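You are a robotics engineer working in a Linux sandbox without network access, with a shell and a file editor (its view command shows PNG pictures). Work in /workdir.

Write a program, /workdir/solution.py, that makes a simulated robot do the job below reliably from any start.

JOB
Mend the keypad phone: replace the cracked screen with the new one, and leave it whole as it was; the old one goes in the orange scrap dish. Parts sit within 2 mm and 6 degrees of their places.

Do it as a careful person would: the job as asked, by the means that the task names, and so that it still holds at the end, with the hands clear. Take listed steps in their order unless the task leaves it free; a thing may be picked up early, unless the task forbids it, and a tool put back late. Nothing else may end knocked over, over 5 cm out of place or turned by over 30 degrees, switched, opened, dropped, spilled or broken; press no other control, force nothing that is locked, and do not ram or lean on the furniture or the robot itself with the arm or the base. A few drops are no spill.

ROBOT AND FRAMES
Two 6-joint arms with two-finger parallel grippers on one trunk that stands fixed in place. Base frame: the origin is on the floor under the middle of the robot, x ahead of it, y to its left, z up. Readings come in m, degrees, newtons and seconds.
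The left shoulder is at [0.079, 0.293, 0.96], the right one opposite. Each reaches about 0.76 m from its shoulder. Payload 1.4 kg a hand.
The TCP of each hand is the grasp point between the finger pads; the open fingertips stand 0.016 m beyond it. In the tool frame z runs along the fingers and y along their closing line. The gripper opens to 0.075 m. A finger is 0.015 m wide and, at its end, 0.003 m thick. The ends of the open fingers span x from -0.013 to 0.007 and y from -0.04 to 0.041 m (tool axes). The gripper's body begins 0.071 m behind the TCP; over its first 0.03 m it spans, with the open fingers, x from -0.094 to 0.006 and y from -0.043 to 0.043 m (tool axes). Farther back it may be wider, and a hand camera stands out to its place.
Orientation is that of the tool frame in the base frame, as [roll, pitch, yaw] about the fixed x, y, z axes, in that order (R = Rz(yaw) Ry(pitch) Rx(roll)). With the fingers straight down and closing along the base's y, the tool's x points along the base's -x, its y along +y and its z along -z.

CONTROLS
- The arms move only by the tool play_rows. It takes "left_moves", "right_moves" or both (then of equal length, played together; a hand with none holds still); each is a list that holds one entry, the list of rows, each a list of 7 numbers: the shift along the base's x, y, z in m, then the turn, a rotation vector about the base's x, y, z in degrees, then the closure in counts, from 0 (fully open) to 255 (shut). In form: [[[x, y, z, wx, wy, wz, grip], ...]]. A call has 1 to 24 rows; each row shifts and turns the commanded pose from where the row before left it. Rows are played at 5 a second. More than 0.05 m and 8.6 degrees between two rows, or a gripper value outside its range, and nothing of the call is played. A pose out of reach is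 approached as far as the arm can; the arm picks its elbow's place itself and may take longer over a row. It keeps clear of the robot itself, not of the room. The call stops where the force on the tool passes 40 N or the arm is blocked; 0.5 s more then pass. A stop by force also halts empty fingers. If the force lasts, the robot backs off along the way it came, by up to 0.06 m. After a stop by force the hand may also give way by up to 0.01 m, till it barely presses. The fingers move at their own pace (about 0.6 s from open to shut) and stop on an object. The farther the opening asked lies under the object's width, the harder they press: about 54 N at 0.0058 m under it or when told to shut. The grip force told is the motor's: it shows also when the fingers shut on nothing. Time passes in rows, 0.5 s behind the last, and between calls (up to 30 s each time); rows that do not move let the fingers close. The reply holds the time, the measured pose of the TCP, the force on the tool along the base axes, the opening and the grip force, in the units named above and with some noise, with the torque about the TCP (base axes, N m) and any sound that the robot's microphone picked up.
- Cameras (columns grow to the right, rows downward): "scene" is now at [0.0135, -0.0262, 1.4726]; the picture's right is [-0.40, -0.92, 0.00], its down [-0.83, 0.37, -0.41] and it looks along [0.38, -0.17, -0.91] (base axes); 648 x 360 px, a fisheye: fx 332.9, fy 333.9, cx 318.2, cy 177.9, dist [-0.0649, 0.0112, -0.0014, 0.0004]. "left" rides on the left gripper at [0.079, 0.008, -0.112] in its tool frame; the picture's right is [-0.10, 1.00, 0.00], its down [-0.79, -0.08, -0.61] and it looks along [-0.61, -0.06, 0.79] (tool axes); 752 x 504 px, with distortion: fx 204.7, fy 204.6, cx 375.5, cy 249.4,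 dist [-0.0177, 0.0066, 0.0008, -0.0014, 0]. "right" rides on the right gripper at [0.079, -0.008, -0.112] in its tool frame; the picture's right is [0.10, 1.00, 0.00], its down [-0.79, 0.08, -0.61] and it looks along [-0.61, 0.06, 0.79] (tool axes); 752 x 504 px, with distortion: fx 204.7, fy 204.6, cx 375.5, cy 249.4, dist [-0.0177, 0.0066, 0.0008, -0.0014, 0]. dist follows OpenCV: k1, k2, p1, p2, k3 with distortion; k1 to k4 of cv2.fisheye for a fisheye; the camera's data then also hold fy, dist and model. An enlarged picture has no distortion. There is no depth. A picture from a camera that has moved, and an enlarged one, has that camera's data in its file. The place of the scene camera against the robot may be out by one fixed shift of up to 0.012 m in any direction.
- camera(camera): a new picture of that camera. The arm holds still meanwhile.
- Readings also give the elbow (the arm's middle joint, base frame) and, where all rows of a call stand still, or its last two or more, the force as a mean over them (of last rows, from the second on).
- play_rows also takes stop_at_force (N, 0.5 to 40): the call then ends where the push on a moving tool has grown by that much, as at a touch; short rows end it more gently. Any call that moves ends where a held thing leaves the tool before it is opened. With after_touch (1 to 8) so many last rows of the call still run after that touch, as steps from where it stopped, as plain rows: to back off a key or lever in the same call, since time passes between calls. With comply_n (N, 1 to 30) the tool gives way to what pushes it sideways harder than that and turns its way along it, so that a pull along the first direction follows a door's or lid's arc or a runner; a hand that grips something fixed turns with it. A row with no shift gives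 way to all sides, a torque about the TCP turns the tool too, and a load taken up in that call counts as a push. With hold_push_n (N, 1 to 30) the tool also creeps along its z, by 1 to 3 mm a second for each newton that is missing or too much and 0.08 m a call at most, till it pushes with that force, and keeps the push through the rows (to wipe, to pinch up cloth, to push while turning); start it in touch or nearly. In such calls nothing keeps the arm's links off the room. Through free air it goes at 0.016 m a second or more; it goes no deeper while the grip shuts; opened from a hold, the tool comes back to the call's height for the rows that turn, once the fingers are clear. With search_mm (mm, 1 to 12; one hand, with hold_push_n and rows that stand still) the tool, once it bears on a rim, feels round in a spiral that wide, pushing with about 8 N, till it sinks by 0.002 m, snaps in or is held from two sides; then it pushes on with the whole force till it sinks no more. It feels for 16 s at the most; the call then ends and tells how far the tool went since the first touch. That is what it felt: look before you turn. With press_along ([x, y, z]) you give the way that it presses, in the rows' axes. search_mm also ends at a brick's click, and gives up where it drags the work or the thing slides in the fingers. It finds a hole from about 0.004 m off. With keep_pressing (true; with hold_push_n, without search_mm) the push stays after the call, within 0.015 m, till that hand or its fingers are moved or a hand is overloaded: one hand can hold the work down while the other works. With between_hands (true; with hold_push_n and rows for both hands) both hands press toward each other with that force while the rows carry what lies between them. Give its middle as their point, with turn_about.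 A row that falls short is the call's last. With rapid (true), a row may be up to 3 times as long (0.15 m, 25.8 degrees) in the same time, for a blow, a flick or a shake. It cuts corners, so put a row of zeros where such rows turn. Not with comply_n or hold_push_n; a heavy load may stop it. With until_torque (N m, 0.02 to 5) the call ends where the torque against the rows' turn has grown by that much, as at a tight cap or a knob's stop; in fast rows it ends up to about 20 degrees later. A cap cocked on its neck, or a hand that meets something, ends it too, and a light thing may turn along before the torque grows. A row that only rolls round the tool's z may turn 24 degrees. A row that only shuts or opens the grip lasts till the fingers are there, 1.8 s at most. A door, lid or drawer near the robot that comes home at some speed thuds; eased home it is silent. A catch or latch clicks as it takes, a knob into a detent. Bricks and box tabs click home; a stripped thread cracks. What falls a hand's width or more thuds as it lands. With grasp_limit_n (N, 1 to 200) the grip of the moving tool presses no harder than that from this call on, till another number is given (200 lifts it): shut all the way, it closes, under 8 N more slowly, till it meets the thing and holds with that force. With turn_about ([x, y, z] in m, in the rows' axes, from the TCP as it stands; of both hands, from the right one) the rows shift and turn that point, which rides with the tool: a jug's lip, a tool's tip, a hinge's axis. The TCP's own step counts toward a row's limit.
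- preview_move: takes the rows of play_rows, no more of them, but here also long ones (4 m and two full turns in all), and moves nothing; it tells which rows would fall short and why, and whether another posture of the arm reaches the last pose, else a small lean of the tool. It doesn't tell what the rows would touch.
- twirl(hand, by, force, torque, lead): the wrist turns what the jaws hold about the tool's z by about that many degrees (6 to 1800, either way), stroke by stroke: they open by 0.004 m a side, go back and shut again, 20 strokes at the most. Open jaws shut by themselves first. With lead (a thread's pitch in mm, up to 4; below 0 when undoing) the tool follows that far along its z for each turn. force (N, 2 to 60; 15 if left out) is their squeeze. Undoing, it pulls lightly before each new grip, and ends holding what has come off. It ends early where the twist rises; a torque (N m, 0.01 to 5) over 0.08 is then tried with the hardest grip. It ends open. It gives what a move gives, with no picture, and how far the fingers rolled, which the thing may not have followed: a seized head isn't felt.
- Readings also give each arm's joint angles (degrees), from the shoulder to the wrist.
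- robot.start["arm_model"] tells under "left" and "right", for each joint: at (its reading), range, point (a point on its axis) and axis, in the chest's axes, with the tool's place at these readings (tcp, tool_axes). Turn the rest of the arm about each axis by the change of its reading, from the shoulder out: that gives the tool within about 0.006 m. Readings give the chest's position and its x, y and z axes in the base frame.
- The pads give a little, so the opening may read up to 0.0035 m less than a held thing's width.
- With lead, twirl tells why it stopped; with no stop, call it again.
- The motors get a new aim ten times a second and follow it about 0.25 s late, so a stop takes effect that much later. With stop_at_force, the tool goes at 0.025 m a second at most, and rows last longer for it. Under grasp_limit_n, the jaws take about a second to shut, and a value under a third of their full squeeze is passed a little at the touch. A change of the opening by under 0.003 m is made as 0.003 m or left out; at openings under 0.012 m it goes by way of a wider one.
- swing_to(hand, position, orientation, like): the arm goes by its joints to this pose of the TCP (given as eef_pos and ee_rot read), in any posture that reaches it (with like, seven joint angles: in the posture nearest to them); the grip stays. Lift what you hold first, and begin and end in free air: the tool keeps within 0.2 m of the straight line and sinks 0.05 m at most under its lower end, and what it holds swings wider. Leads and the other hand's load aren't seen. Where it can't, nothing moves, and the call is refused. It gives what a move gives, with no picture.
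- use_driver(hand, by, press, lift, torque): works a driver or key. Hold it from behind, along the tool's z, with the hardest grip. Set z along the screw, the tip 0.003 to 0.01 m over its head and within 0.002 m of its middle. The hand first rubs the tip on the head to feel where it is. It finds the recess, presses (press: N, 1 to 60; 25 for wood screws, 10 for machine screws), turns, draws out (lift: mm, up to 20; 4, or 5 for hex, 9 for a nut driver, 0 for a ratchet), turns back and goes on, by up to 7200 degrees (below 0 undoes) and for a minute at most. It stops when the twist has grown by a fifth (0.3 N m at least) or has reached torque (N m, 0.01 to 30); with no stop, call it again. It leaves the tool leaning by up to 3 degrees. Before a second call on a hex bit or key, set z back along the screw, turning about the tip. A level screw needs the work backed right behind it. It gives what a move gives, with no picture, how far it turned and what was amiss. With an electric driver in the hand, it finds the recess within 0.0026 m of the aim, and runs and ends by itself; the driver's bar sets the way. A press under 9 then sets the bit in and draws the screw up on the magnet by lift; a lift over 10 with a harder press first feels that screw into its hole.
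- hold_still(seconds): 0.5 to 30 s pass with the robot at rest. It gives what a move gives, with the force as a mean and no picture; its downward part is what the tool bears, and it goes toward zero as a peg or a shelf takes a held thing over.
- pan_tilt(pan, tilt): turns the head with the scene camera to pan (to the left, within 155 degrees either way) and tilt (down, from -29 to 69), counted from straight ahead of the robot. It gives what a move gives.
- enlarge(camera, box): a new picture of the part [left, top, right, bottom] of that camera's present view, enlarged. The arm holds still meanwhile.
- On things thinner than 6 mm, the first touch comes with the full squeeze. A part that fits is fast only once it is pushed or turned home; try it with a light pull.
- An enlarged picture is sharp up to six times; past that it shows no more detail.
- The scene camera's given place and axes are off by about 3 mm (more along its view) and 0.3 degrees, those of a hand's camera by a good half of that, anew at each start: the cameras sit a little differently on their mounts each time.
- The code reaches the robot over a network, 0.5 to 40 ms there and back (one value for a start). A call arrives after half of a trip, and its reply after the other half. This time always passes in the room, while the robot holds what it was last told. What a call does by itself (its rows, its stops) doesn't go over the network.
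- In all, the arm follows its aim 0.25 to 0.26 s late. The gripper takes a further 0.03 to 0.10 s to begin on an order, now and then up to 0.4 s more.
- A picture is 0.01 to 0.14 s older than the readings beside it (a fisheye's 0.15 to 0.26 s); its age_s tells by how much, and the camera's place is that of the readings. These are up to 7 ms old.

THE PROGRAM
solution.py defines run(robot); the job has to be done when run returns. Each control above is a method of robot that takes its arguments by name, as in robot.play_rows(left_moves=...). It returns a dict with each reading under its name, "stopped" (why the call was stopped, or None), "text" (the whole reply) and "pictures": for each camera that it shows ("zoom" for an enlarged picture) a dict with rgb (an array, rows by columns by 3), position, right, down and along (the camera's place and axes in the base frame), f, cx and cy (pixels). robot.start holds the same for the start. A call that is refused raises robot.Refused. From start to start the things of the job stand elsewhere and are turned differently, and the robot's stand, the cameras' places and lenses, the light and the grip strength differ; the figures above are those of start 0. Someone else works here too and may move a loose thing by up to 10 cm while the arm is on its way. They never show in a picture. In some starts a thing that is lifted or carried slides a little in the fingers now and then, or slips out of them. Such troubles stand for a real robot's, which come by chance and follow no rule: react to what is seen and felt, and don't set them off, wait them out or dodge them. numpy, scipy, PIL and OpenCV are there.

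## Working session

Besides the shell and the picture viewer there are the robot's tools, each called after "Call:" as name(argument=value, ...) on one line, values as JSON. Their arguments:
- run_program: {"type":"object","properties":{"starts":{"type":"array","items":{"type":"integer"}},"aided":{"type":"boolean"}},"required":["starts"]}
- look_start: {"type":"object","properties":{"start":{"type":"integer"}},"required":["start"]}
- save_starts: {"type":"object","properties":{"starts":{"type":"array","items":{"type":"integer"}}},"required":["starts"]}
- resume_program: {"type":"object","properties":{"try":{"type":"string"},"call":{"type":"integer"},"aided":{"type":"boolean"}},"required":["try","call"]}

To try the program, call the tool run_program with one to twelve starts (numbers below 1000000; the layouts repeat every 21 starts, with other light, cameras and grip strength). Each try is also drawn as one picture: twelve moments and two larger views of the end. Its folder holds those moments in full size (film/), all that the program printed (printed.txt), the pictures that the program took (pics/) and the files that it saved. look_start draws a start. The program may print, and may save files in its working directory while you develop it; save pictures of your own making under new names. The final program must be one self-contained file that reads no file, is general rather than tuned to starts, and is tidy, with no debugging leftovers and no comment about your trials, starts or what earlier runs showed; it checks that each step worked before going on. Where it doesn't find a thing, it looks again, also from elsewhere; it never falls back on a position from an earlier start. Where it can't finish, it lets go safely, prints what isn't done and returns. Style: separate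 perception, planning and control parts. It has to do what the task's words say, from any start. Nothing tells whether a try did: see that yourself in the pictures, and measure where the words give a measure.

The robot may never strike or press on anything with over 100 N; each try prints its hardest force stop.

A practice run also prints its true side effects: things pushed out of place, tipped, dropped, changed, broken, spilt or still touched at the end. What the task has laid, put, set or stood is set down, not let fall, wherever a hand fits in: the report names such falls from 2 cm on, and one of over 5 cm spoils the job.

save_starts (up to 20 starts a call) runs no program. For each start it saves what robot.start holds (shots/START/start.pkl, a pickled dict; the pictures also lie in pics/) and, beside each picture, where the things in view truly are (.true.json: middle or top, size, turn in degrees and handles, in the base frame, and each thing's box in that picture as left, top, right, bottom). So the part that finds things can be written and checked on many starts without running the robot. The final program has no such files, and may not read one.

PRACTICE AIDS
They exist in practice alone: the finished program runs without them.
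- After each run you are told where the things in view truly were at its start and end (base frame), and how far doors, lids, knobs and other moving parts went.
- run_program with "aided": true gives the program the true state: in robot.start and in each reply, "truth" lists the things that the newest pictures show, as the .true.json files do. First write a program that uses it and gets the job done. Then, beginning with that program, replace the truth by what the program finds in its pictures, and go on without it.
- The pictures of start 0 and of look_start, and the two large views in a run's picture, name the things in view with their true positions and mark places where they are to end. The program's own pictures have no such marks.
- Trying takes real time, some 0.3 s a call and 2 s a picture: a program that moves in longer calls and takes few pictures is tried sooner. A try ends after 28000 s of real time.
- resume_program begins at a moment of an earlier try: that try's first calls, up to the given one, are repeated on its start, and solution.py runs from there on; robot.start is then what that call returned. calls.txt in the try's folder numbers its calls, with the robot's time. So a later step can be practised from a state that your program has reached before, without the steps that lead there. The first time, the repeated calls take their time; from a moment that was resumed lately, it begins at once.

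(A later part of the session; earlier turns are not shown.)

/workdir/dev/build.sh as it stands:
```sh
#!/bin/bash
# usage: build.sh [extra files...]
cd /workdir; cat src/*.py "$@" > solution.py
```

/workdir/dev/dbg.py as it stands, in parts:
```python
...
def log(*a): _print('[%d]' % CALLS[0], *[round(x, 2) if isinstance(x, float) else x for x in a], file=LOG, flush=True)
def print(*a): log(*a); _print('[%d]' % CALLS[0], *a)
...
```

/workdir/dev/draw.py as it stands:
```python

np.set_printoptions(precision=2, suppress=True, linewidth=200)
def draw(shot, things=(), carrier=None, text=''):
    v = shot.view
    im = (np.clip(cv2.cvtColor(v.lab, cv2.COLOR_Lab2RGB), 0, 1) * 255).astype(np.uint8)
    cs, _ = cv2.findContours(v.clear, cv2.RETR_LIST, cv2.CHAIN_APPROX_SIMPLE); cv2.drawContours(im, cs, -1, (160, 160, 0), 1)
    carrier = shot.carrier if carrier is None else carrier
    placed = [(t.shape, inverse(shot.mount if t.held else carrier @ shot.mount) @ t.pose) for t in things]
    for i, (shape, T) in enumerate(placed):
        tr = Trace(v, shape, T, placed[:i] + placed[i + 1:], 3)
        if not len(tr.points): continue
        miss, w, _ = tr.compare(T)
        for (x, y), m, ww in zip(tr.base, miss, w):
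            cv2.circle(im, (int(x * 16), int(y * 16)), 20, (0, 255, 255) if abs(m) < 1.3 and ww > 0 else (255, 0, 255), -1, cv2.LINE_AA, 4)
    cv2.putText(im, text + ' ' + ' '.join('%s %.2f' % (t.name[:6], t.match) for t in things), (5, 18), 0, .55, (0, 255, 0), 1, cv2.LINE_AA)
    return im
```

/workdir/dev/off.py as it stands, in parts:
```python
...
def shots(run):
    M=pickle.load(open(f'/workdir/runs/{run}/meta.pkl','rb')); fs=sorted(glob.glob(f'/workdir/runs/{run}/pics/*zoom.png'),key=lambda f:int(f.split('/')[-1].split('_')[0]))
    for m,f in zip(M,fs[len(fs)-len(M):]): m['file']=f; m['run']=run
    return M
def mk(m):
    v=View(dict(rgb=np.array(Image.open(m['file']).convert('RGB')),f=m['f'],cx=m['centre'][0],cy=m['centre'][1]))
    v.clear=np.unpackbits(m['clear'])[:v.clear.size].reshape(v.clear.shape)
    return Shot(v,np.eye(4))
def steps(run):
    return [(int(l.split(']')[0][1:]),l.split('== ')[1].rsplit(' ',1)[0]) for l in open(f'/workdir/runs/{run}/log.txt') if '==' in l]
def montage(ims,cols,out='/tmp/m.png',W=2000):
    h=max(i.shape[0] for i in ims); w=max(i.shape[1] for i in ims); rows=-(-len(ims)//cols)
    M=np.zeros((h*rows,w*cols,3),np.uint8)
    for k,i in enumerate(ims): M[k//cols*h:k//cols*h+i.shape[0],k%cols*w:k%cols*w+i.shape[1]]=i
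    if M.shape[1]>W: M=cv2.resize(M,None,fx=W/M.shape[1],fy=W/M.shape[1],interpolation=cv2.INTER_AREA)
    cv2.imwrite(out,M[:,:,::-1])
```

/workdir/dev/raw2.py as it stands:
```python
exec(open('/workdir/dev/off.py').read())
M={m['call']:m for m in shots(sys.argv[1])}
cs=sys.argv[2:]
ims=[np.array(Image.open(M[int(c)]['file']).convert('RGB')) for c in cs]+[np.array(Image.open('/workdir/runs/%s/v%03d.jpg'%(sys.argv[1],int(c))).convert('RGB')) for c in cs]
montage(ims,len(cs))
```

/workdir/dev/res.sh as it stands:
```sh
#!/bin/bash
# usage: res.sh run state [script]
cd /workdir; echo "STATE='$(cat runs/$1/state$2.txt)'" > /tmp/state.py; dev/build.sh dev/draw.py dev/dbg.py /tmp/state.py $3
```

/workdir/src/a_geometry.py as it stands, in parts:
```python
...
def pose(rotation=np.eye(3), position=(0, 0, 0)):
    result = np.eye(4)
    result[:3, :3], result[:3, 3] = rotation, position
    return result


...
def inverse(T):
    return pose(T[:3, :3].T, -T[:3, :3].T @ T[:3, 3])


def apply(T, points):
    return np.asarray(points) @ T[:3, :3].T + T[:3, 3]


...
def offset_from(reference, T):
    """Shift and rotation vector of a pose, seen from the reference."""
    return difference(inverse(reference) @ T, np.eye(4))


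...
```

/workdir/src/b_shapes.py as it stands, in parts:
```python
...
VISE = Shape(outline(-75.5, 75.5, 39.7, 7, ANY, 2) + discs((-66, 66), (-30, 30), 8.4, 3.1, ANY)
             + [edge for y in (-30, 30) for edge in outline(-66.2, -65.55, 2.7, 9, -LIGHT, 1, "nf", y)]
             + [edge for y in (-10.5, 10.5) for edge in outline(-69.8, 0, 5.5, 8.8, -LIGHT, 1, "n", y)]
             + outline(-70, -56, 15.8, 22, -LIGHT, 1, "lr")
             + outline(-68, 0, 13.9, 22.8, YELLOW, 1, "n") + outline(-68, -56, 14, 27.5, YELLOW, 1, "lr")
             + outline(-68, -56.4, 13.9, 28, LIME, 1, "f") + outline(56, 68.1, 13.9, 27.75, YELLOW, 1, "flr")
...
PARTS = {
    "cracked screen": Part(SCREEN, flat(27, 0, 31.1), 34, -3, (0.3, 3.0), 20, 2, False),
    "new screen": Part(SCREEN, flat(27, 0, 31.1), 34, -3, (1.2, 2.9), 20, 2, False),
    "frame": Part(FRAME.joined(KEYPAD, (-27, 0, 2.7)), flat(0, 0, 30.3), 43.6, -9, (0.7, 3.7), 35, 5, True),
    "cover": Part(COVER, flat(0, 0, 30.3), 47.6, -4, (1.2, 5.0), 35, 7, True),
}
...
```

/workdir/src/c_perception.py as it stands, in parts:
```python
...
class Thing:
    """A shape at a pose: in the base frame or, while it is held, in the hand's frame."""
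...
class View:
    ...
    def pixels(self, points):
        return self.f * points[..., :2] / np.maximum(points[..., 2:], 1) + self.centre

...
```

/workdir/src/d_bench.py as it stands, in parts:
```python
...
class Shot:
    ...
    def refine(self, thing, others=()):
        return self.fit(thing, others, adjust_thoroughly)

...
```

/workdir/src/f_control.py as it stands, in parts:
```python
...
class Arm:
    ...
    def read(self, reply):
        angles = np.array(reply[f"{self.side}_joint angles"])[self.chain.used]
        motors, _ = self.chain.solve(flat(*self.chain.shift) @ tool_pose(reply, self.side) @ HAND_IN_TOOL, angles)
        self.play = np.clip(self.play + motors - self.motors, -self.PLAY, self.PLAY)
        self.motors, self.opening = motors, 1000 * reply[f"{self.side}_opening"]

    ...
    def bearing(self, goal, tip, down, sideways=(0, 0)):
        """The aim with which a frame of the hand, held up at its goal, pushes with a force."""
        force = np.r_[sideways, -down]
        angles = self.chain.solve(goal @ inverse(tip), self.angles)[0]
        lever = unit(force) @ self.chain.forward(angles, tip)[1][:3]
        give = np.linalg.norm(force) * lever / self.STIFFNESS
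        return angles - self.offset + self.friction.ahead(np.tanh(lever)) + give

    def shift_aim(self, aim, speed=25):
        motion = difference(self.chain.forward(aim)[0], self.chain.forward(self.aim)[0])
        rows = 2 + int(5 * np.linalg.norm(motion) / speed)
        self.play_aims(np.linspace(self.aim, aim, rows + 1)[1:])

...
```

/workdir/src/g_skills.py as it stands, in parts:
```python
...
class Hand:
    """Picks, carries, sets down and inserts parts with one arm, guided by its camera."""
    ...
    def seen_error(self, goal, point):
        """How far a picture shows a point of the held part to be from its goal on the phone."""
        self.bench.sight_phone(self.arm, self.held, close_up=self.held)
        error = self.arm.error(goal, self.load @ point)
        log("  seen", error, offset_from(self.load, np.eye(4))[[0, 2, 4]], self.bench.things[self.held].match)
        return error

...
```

Call:
resume_program(try="042_start15", call=148)

```text
start 15: the program ran to its end; ended at 337 s after 72 calls; force stops 0; side effects: keypad frame is still touched; picture: runs/043_start15/film.png
truly, at the start (base frame, m): new screen middle [0.493, 0.119, 0.766], turned -95.0 degrees; keypad middle [0.438, 0.0, 0.786], turned -90.0 degrees; front cover middle [0.465, 0.0, 0.784], turned -90.0 degrees; cracked screen middle [0.492, 0.0, 0.783], turned -90.0 degrees; orange scrap dish top [0.458, -0.178, 0.754], turned -81.0 degrees; scrap dish middle [0.458, -0.178, 0.76], turned -81.0 degrees; screen rest middle [0.438, 0.158, 0.757], turned -95.0 degrees; kitchen scale tare button middle [0.584, 0.065, 0.769], slid to -0.0 (shut 0.0, open 0.002)
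truly, at the end (base frame, m): new screen middle [0.492, 0.0, 0.783], turned -90.0 degrees; keypad middle [0.438, 0.0, 0.787], turned -90.0 degrees; screen frame middle [0.465, 0.0, 0.784], turned -90.0 degrees; front cover middle [0.381, -0.095, 0.754], turned -90.0 degrees; cracked screen middle [0.458, -0.177, 0.756], turned -66.0 degrees; orange scrap dish top [0.458, -0.177, 0.754], turned -81.0 degrees; kitchen scale tare button middle [0.584, 0.065, 0.769], slid to -0.0 (shut 0.0, open 0.002); screen rest middle [0.438, 0.158, 0.757], turned -95.0 degrees; scrap dish middle [0.458, -0.177, 0.76], turned -81.0 degrees; kitchen scale middle [0.67, 0.12, 0.759], turned -90.0 degrees; precision screwdriver middle [0.691, -0.317, 0.758], turned -57.0 degrees; glue tube middle [0.803, -0.198, 0.763], turned -123.0 degrees; scrap parts tub middle [0.86, 0.025, 0.77], turned -90.0 degrees; silicone work mat middle [0.728, -0.302, 0.751], turned -90.0 degrees; good parts tub middle [0.86, 0.15, 0.77], turned -90.0 degrees; tweezers middle [0.685, -0.381, 0.757], turned 22.0 degrees
truly, parts that move: kitchen scale tare button slides from 0 (shut) to 2 (open) mm: -0 at the start, -0 to -0 on the way, -0 at the end
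```

```bash
cd /workdir; cat runs/043*/log.txt
```

```text
[148] == press the frame back on 239.2
[161] grip frame 42.7 1.42 1.9 0.94
[168]   seen [0.59 1.36 0.56 0.14 0.13 0.06] [ -8.14   1.56 -25.95] 0.96
[173]   seen [-0.1   0.55 -0.45 -0.39  0.18  0.01] [ -8.17   1.57 -25.94] 0.97
[177]   seen [-0.05 -0.66 -1.1  -0.4  -0.28  0.02] [ -8.1    1.5  -25.96] 0.96
[182]   seen [-0.71  0.87 -0.65 -0.2  -0.63 -0.08] [ -8.09   1.52 -25.96] 0.96
[187] sink
[188]   seen [ 2.3  -1.78  5.19 -0.42 -0.58  0.16] [ -8.03   1.45 -25.96] 0.97
[189] push 1 (0, 0) 
[190]   seen [ 2.46 -1.79  5.08 -0.1  -0.17 -0.  ] [ -8.05   1.51 -25.98] 0.97
[191] push 1 (-2, 0) 
[192]   seen [ 1.4  -1.63  5.04  0.21 -0.19 -0.11] [ -8.06   1.46 -25.94] 0.96
[193] push 1 (-4, 0) 
[194]   seen [-1.13 -0.17  2.56  0.54  0.21  0.01] [ -8.16   1.52 -25.81] 0.89
[195] push 1 (0, 0) 
[196]   seen [-1.09 -0.16  2.53  0.41 -0.01 -0.01] [ -8.14   1.53 -25.81] 0.9
[197] push 1 (0, 2) 
[198]   seen [-0.6   0.52  2.52  0.16  0.   -0.02] [ -8.16   1.55 -25.81] 0.89
[199] push 1 (0, -2) 
[200]   seen [-0.54 -0.18  2.66  0.18  0.13 -0.03] [ -8.12   1.5  -25.78] 0.9
[201] push 1 (0, 0) 
[202]   seen [-0.52 -0.15  2.5   0.19 -0.11  0.06] [ -8.13   1.51 -25.77] 0.9
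[203] push 1 (1, 0) 
[204]   seen [-0.37 -0.07  2.54  0.13 -0.09 -0.05] [ -8.13   1.53 -25.76] 0.91
[205] push 1 (2, 0) 
[206]   seen [-0.27  0.13  2.54  0.1   0.07 -0.06] [ -8.17   1.56 -25.74] 0.9
[207] push 1 (3, 0) 
[208]   seen [-0.36  0.23  2.76 -0.05  0.21  0.09] [ -8.14   1.53 -25.74] 0.9
[209] push 1 (0, 0) 
[210]   seen [-0.48  0.23  2.67 -0.11  0.06 -0.08] [ -8.13   1.5  -25.71] 0.89
[211] push 3 (0, 0) 
[212]   seen [-0.46  0.21  2.61 -0.12 -0.01 -0.08] [ -8.14   1.51 -25.7 ] 0.88
[213] push 6 (0, 0) 
[214]   seen [-0.4   0.2   2.5   0.1   0.04 -0.08] [ -8.15   1.52 -25.64] 0.88
[215] push 10 (0, 0) 
[216]   seen [-0.31  0.17  2.38  0.28 -0.34 -0.07] [ -8.21   1.55 -25.51] 0.9
[217] push 14 (0, 0) 
[218]   seen [-0.3   0.13  2.4   0.2  -0.55 -0.08] [ -8.2    1.52 -25.35] 0.89
[219] push 18 (0, 0) 
[220]   seen [-0.31  0.11  2.4   0.2  -0.54 -0.1 ] [ -8.19   1.47 -25.29] 0.9
[220] cpu 4.06
```

```bash
cd /workdir; head -c 1500 runs/042_start12/calls.txt; echo; grep -n -i "pop\|snap\|click\|thud" runs/042_start12/calls.txt | cut -c1-200 | head; grep "==" runs/042_start12/log.txt; grep -h "seated new" runs/0[34]*/log.txt | cut -c1-120
```

```text
1 1.8 s play_rows
2 4.7 s play_rows
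3 6.1 s pan_tilt
4 6.1 s camera
5 6.2 s enlarge
6 7.9 s enlarge
7 13.7 s play_rows
8 13.8 s enlarge
9 18.8 s play_rows
10 20.5 s play_rows
11 20.6 s enlarge
12 21.8 s play_rows
13 21.9 s enlarge
14 22.9 s play_rows
15 22.9 s enlarge
16 23.9 s play_rows
17 23.9 s enlarge
18 25.1 s play_rows
19 27.0 s play_rows
20 31.3 s play_rows
21 31.4 s enlarge
22 33.6 s play_rows
23 33.6 s enlarge
24 35.4 s play_rows
25 37.2 s play_rows
26 38.1 s play_rows
27 39.3 s play_rows
28 39.3 s enlarge
29 40.9 s play_rows
30 41.0 s enlarge
31 42.8 s play_rows
32 48.1 s play_rows
33 49.5 s play_rows
34 51.2 s play_rows
35 51.3 s enlarge
36 53.1 s play_rows
37 58.4 s play_rows
38 59.8 s play_rows
39 60.9 s play_rows
40 61.9 s play_rows
41 63.6 s play_rows
42 63.6 s enlarge
43 65.1 s play_rows
44 66.9 s play_rows
45 72.3 s play_rows
46 73.6 s play_rows
47 73.6 s enlarge
48 76.1 s play_rows
49 76.1 s enlarge
50 78.0 s play_rows
51 79.7 s play_rows
52 80.7 s play_rows
53 82.0 s play_rows
54 82.1 s enlarge
55 83.7 s play_rows
56 83.7 s enlarge
57 87.9 s play_rows
58 89.7 s play_rows
59 89.7 s enlarge
60 91.7 s play_rows
61 93.6 s play_rows
62 95.4 s play_rows
63 95.4 s enlarge
64 97.2 s play_rows
65 102.5 s play_rows
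66 103.7 s play_rows
67 104.7 s play_rows
68 106.0 s play_rows
69 107.8 s play_rows
70 107.8 s enlarge
71 109.4 s play_rows
72 111.1 s play_rows
73 115.1 s play_rows
74 115.1 s enlarge
75 117.9 s play_rows
76 117.9 s enlarge
77 119.8 s play_rows
78 125.2 s
[0] == find the things 0.0
[6] == check the hand's camera None
[17] == take off the cover None
[42] == take off the frame None
[70] == put the cracked screen in the dish None
[94] == put in the new screen None
[125] == press the frame back on None
[154] == press the cover back on None
[127] seated new screen 0.91 0.92 [-0.04  0.03  0.11 -0.12 -0.12 -0.06]
[162] seated new screen 0.97 0.96 [-0.49 -0.07 -0.42 -0.17  1.09  0.1 ]
[210] seated new screen 0.92 0.96 [-0.32  0.24 -0.03 -0.21  0.48 -0.03]
[127] seated new screen 0.97 0.96 [-0.46  0.06 -0.4  -0.13  1.03  0.01]
[143] seated new screen 0.93 0.96 [ 0.02  0.12  0.07 -0.19 -0.23 -0.07]
[129] seated new screen 0.95 0.96 [-0.48  0.07 -0.09 -0.18  0.24  0.05]
[132] seated new screen 0.95 [-0.2  -0.06 -0.21 -0.43  0.7  -0.21]
[120] seated new screen 0.95 [-0.21 -0.06  0.29 -0.27  0.5  -0.12]
[117] seated new screen 0.82 [ 1.07  0.11  0.86 -0.24 -4.47  0.09]
[161] seated new screen 0.87 [-0.55 -0.17  0.19 -0.06  0.37 -0.05]
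[122] seated new screen 0.9 [-0.21 -0.26  0.25 -0.39  0.1  -0.14]
[120] seated new screen 0.97 [-0.85 -0.14  0.47 -0.46 -0.11  0.1 ]
[121] seated new screen 0.98 [-0.46 -0.25  0.2  -0.2  -0.02 -0.05]
[171] seated new screen 0.89 [-0.59 -0.14  0.17 -0.16 -0.31  0.03]
[186] seated new screen 0.72 [-0.34 -0.1   0.2  -0.38 -0.42  0.21]
[125] seated new screen 0.98 [-0.6  -0.05  0.63 -0.55 -0.47  0.09]
[137] seated new screen 0.97 [ 0.15 -0.11  0.04 -0.13 -0.2   0.07]
[123] seated new screen 0.82 [-0.79 -0.13  0.6  -0.6  -0.23  0.12]
[148] seated new screen 0.72 [-0.55 -0.12  0.23 -0.39 -0.33  0.04]
[154] seated new screen 0.78 [-0.27 -0.19 -0.01 -0.1  -0.35  0.1 ]
[157] seated new screen 0.82 [-0.87 -0.15  0.33 -0.31 -0.32  0.03]
[179] seated new screen 0.92 [-0.33 -0.04  0.   -0.15 -0.23  0.04]
[149] seated new screen 0.94 [-0.67 -0.13  0.45 -0.53 -0.22  0.08]
```

```bash
cd /workdir; cat > dev/e8.py <<'E'
_lay = Hand.lay_in
def lay_in(self, seat):
    if not _lay(self, seat): return False
    arm = self.arm
    def push(down, side):
        here = arm.hand @ self.load
        arm.shift_aim(arm.bearing(pose(seat[:3,:3], here[:3,3]), self.load, down, side), 10); log('push', down, side, arm.heard); self.seen_error(seat, np.eye(4))
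    arm.heard = ''
    for down, side in ((1,(0,0)),(1,(2,0)),(1,(3,0)),(1,(0,2)),(1,(0,-2)),(1,(-2,0)),(1,(-3,0)),(5,(0,0)),(12,(0,0)),(1,(0,0)),(1,(2,0)),(1,(3,0))):
        push(down, side)
    return True
Hand.lay_in = lay_in
E
dev/res.sh 042_start15 118 dev/e8.py
```

```text
(no output)
```

Call:
resume_program(try="042_start15", call=118)

```text
start 15: the program ran to its end; ended at 1007 s after 499 calls; force stops 0; side effects: none; picture: runs/044_start15/film.png
truly, at the start (base frame, m): new screen middle [0.493, 0.119, 0.766], turned -95.0 degrees; keypad middle [0.438, 0.0, 0.786], turned -90.0 degrees; front cover middle [0.465, 0.0, 0.784], turned -90.0 degrees; cracked screen middle [0.492, 0.0, 0.783], turned -90.0 degrees; orange scrap dish top [0.458, -0.178, 0.754], turned -81.0 degrees; scrap dish middle [0.458, -0.178, 0.76], turned -81.0 degrees; screen rest middle [0.438, 0.158, 0.757], turned -95.0 degrees; kitchen scale tare button middle [0.584, 0.065, 0.769], slid to -0.0 (shut 0.0, open 0.002)
truly, at the end (base frame, m): new screen middle [0.492, 0.0, 0.783], turned -90.0 degrees; keypad middle [0.347, 0.038, 0.756], turned 180.0 degrees; screen frame middle [0.347, 0.012, 0.753], turned 180.0 degrees; front cover middle [0.381, -0.095, 0.754], turned -90.0 degrees; cracked screen middle [0.458, -0.177, 0.756], turned -66.0 degrees; orange scrap dish top [0.458, -0.177, 0.754], turned -81.0 degrees; scrap dish middle [0.458, -0.177, 0.76], turned -81.0 degrees; screen rest middle [0.438, 0.158, 0.757], turned -95.0 degrees
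truly, parts that move: kitchen scale tare button slides from 0 (shut) to 2 (open) mm: -0 at the start, -0 to -0 on the way, -0 at the end
[174] Trouble: the new screen did not go into its place.
[298] Trouble: the frame did not go into its place.
[355] Trouble: the frame did not go into its place.
[411] Trouble: the frame did not go into its place.
[471] Trouble: the frame did not go into its place.
[538] Trouble: the frame did not go into its place.
[614] Trouble: the frame did not go into its place.
[617] Not done: press the frame back on; press the cover back on.
```

```bash
cd /workdir; head -70 runs/044*/log.txt
```

```text
[118] == put in the new screen 194.2
[132] grip new screen 32.9 2.16 2.48 0.75
[139]   seen [-0.41 -0.09  0.51 -0.26  0.68 -0.1 ] [ -2.48   2.4  -29.71] 0.75
[143] slide 2
[144]   seen [-0.81 -0.24  0.2   1.09 -1.99  0.04] [ -1.58   1.92 -32.79] 0.72
[145] push 1 (0, 0) 
[146]   seen [-0.78 -0.21  1.11  0.56 -0.82 -0.03] [ -1.61   1.93 -32.91] 0.78
[147] push 1 (2, 0) 
[148]   seen [-0.07 -0.06  1.06  0.34 -0.35  0.11] [ -1.74   1.93 -32.71] 0.82
[149] push 1 (3, 0) 
[150]   seen [0.33 0.44 1.29 0.18 0.28 0.05] [ -2.13   2.09 -32.88] 0.88
[151] push 1 (0, 2) 
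[152]   seen [-0.07  0.36  0.87  0.   -0.96  0.05] [ -1.7    1.92 -31.99] 0.78
[153] push 1 (0, -2) 
[154]   seen [-0.05 -0.27  1.01  0.18 -0.81  0.04] [ -1.89   1.86 -31.52] 0.75
[155] push 1 (-2, 0) 
[156]   seen [-0.24 -0.26  1.12  0.39 -1.1   0.1 ] [ -2.09   1.83 -31.14] 0.77
[157] push 1 (-3, 0) 
[158]   seen [-0.4  -0.2   1.29  0.51 -1.07  0.23] [ -2.01   1.73 -30.96] 0.78
[159] push 5 (0, 0) 
[160]   seen [-0.81 -0.27  1.05  0.99  0.47 -0.09] [ -1.69   1.92 -31.77] 0.8
[161] push 12 (0, 0) 
[162]   seen [-0.47 -0.2   1.05  0.09 -1.5   0.22] [ -1.91   1.71 -30.86] 0.71
[164] push 1 (0, 0) 
[165]   seen [-0.58 -0.23  0.86  0.5   0.49 -0.13] [ -1.85   1.97 -31.51] 0.77
[166] push 1 (2, 0) 
[167]   seen [ 0.65 -0.25  0.93 -0.04 -1.15  0.25] [ -2.44   1.95 -30.46] 0.74
[168] push 1 (3, 0) 
[169]   seen [ 2.29  1.17  2.84 -0.    0.69  0.22] [ -2.09   2.07 -31.55] 0.86
[174] seated new screen 0.85 [ 3.08  1.6   1.52 -0.75 -0.16  0.24]
[174] Trouble: the new screen did not go into its place.
[175] == put in the new screen 283.0
[186] grip new screen 33.2 0.76 1.64 0.79
[194] grip new screen 32.9 2.69 2.5 0.69
[200]   seen [-1.49  0.66 -0.52  0.34  0.43 -0.06] [ -3.81   2.82 -29.55] 0.74
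[202]   seen [-0.76  0.78  0.39  0.39  0.31 -0.05] [ -3.76   2.78 -29.63] 0.74
[206] slide 2
[207]   seen [-0.84 -0.27  0.23  0.69 -0.75  0.07] [ -2.86   2.31 -34.09] 0.79
[208] push 1 (0, 0) 
[209]   seen [-0.79 -0.24  0.7   0.38 -0.64  0.02] [ -2.93   2.3  -33.91] 0.85
[210] push 1 (2, 0) 
[211]   seen [-0.07 -0.12  0.6   0.18 -0.71  0.11] [ -3.03   2.33 -33.39] 0.8
[212] push 1 (3, 0) 
[213]   seen [ 0.07  0.19  0.78 -0.01 -0.6   0.13] [ -3.17   2.3  -32.81] 0.83
[214] push 1 (0, 2) 
[215]   seen [ 0.33  0.37  0.56 -0.13 -1.52  0.2 ] [ -3.42   2.23 -31.2 ] 0.72
[216] push 1 (0, -2) 
[217]   seen [-0.24 -0.25  0.64  0.46 -0.65 -0.14] [ -2.99   2.25 -30.62] 0.74
[218] push 1 (-2, 0) 
[219]   seen [-0.92 -0.24  0.57  0.44 -0.33 -0.07] [ -2.93   2.21 -30.53] 0.76
[220] push 1 (-3, 0) 
[221]   seen [-1.01 -0.24  0.63  0.44 -0.35 -0.07] [ -2.86   2.17 -30.49] 0.76
[222] push 5 (0, 0) 
[223]   seen [-0.94 -0.25  0.56  0.3  -0.42 -0.06] [ -2.92   2.18 -30.54] 0.76
[224] push 12 (0, 0) 
[225]   seen [-0.93 -0.26  0.47  0.15 -0.37 -0.06] [ -2.89   2.18 -30.47] 0.76
[227] push 1 (0, 0) 
[228]   seen [-1.03 -0.23  0.62  0.17 -0.32 -0.06] [ -2.73   2.1  -30.24] 0.7
[229] push 1 (2, 0) 
[230]   seen [-0.25 -0.19  0.53  0.08 -0.18  0.02] [ -2.97   2.19 -30.12] 0.76
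[231] push 1 (3, 0) 
[232]   seen [-0.22  0.09  0.58  0.04 -0.05  0.04] [ -3.     2.21 -29.9 ] 0.77
[237] seated new screen 0.91 [-0.08  0.13  0.3  -0.52 -0.18  0.07]
[237] == press the frame back on None
[250] grip frame 42.7 1.48 1.6 0.89
[257]   seen [-0.15  0.33  0.34  0.16 -0.01  0.33] [-10.05   1.44 -25.48] 0.92
[258] sink
[259]   seen [-0.47 -0.06  2.6   0.33  0.32 -0.08] [-10.05   1.39 -25.45] 0.87
[260] sink
[261]   seen [-0.39 -0.08  2.51  0.32  0.25 -0.08] [-10.05   1.41 -25.42] 0.86
```

```bash
cd /workdir; python3 dev/raw2.py 043_start15 212; python3 - <<'E'
import cv2
im=cv2.imread('/tmp/m.png'); h=im.shape[0]//2
cv2.imwrite('/tmp/m.png',cv2.resize(cv2.hconcat([im[:h],im[h:]]),None,fx=1.3,fy=1.3,interpolation=cv2.INTER_CUBIC))
E
```

```text
(no output)
```

View /tmp/m.png

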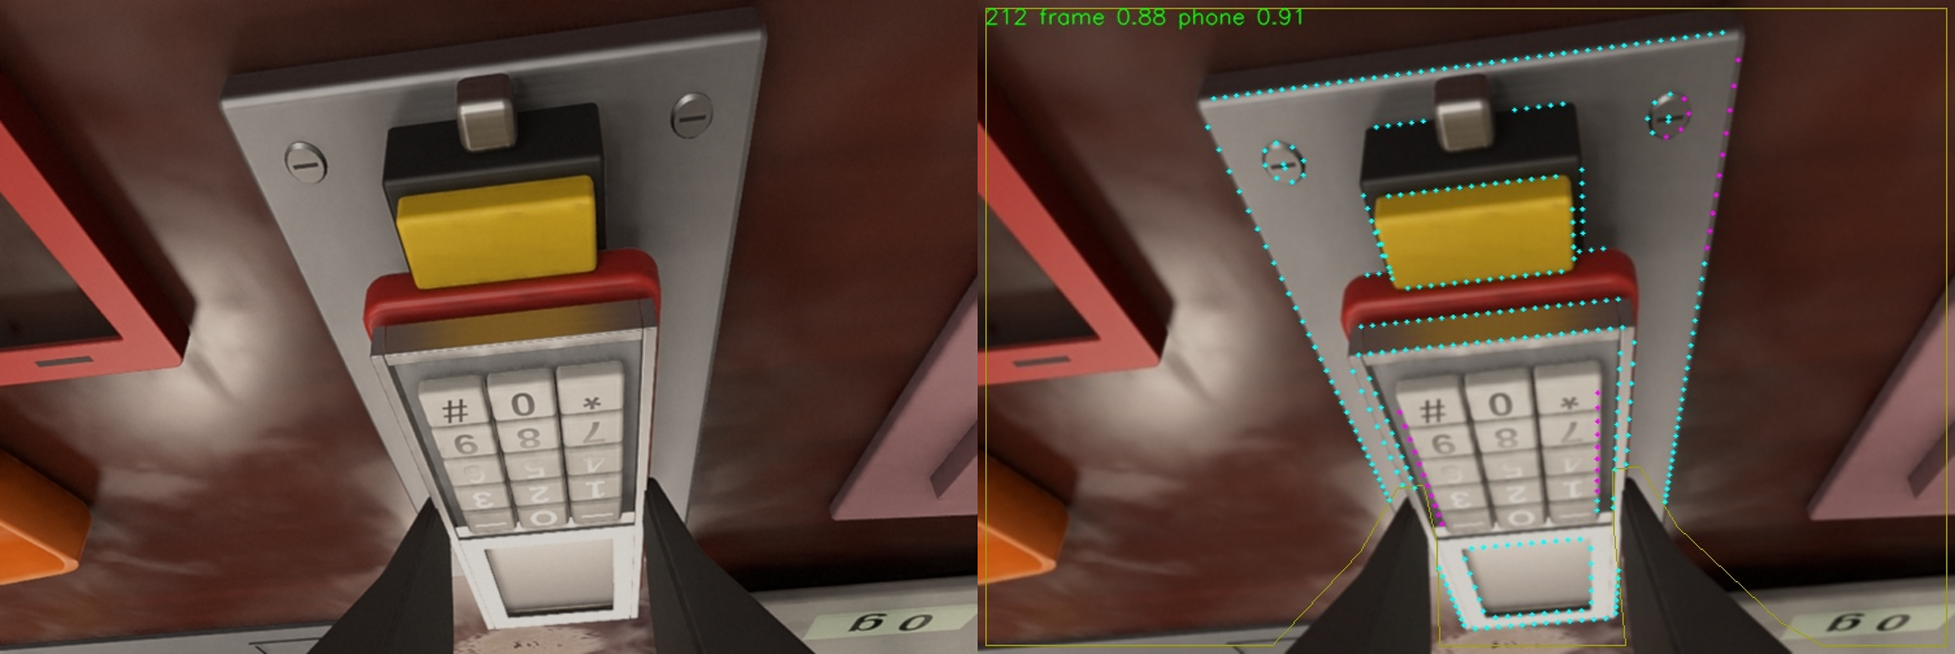

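```bash
cd /workdir; cat > dev/t21.py <<'E'
exec(open('/workdir/dev/off.py').read())
np.set_printoptions(precision=2,suppress=True,linewidth=200)
for run in sys.argv[1:]:
    M=shots(run); st=steps(run)
    for name in ('frame','cover'):
        a=[c for c,t in st if t=='take off the '+name][0]; b=[c for c,t in st if c>a][0]
        for m in M:
            if a<m['call']<b and 'phone' in m['fits'] and name in m['fits'] and not m['fits'][name][2]:
                T=m['fits']['phone'][0]; cam=inverse(T)[:3,3]
                if np.linalg.norm(cam-(0,0,33))>165: continue
                sh=mk(m); P=PARTS[name]
                part=sh.refine(Thing(name,P.shape,T@P.seat))
                ph=sh.refine(Thing('phone',VISE,T,(8,8,8,4,4,4)),[part])
                print(run,name,m['call'],cam.round(),offset_from(ph.pose@P.seat,part.pose),round(part.match,2),round(ph.match,2))
E
python3 dev/t21.py 042_start{11,15,16,17,12,13,14}
```

```text
042_start11 frame 48 [-136.    8.  118.] [-0.2  -0.11 -0.09 -0.23  0.36 -0.1 ] 0.87 0.89
042_start11 cover 23 [-135.    9.  116.] [-0.67  0.12  1.31  0.2  -0.56  0.03] 0.97 0.91
042_start15 frame 47 [-129.    9.  125.] [-0.16 -0.07 -0.12 -0.23  0.38 -0.06] 0.87 0.89
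042_start15 cover 23 [-130.   10.  117.] [-0.72  0.14  1.31  0.23 -0.4   0.07] 0.97 0.89
042_start16 frame 51 [-136.    8.  118.] [-0.24 -0.09  0.09 -0.25  0.26 -0.1 ] 0.96 0.95
042_start16 frame 61 [-134.    7.  119.] [-0.25 -0.11  0.16 -0.27  0.21 -0.12] 0.97 0.94
042_start16 cover 23 [-131.    8.  121.] [-0.36 -0.06  0.14 -0.3   0.28 -0.16] 0.98 0.92
042_start17 frame 47 [-137.   10.  122.] [-0.16 -0.1   0.01 -0.25  0.19 -0.09] 0.96 0.94
042_start17 cover 23 [-135.   10.  116.] [-0.23 -0.05 -0.02 -0.18  0.22 -0.1 ] 0.97 0.91
042_start12 frame 49 [-94.   8. 163.] [ 0.02 -0.06 -0.19 -0.19  0.39 -0.06] 0.98 0.94
042_start12 cover 23 [-126.    8.  130.] [-0.35 -0.03  0.01 -0.33  0.46 -0.11] 0.97 0.95
042_start13 frame 51 [-118.    8.  135.] [-0.05 -0.09 -0.15 -0.17  0.29 -0.08] 0.95 0.96
042_start13 cover 23 [-114.    8.  135.] [-0.13 -0.04 -0.04 -0.15  0.19 -0.07] 0.98 0.95
042_start14 frame 47 [-114.    7.  142.] [ 0.03 -0.04 -0.27 -0.14  0.21  0.02] 0.95 0.95
042_start14 cover 23 [-131.    8.  115.] [-0.46  0.12  0.98  0.19 -0.43  0.06] 0.96 0.89
```

```bash
cd /workdir; cat > dev/t22.py <<'E'
exec(open('/workdir/dev/off.py').read())
ims=[]
for run in sys.argv[1:]:
    M=shots(run); st=steps(run); name='cover'
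    a=[c for c,t in st if t=='take off the '+name][0]; b=[c for c,t in st if c>a][0]
    for m in M:
        if a<m['call']<b and 'phone' in m['fits'] and name in m['fits'] and not m['fits'][name][2]:
            T=m['fits']['phone'][0]; cam=inverse(T)[:3,3]
            if np.linalg.norm(cam-(0,0,33))>165: continue
            sh=mk(m); im=np.array(Image.open(m['file']).convert('RGB'))
            p=sh.view.pixels(apply(T,[(-78,-42,0),(-78,42,0),(-50,42,7),(-50,-42,7),(-50,0,39)])); lo=np.maximum(p.min(0).astype(int),0); hi=p.max(0).astype(int)
            c=cv2.resize(im[lo[1]:hi[1],lo[0]:hi[0]],None,fx=1.5,fy=1.5,interpolation=cv2.INTER_CUBIC); cv2.putText(c,run,(5,18),0,.6,(0,255,0),1); ims.append(c); break
montage(ims,3)
E
python3 dev/t22.py 042_start{11,15,16,17,12,13,14,18,20}
```

```text
(no output)
```

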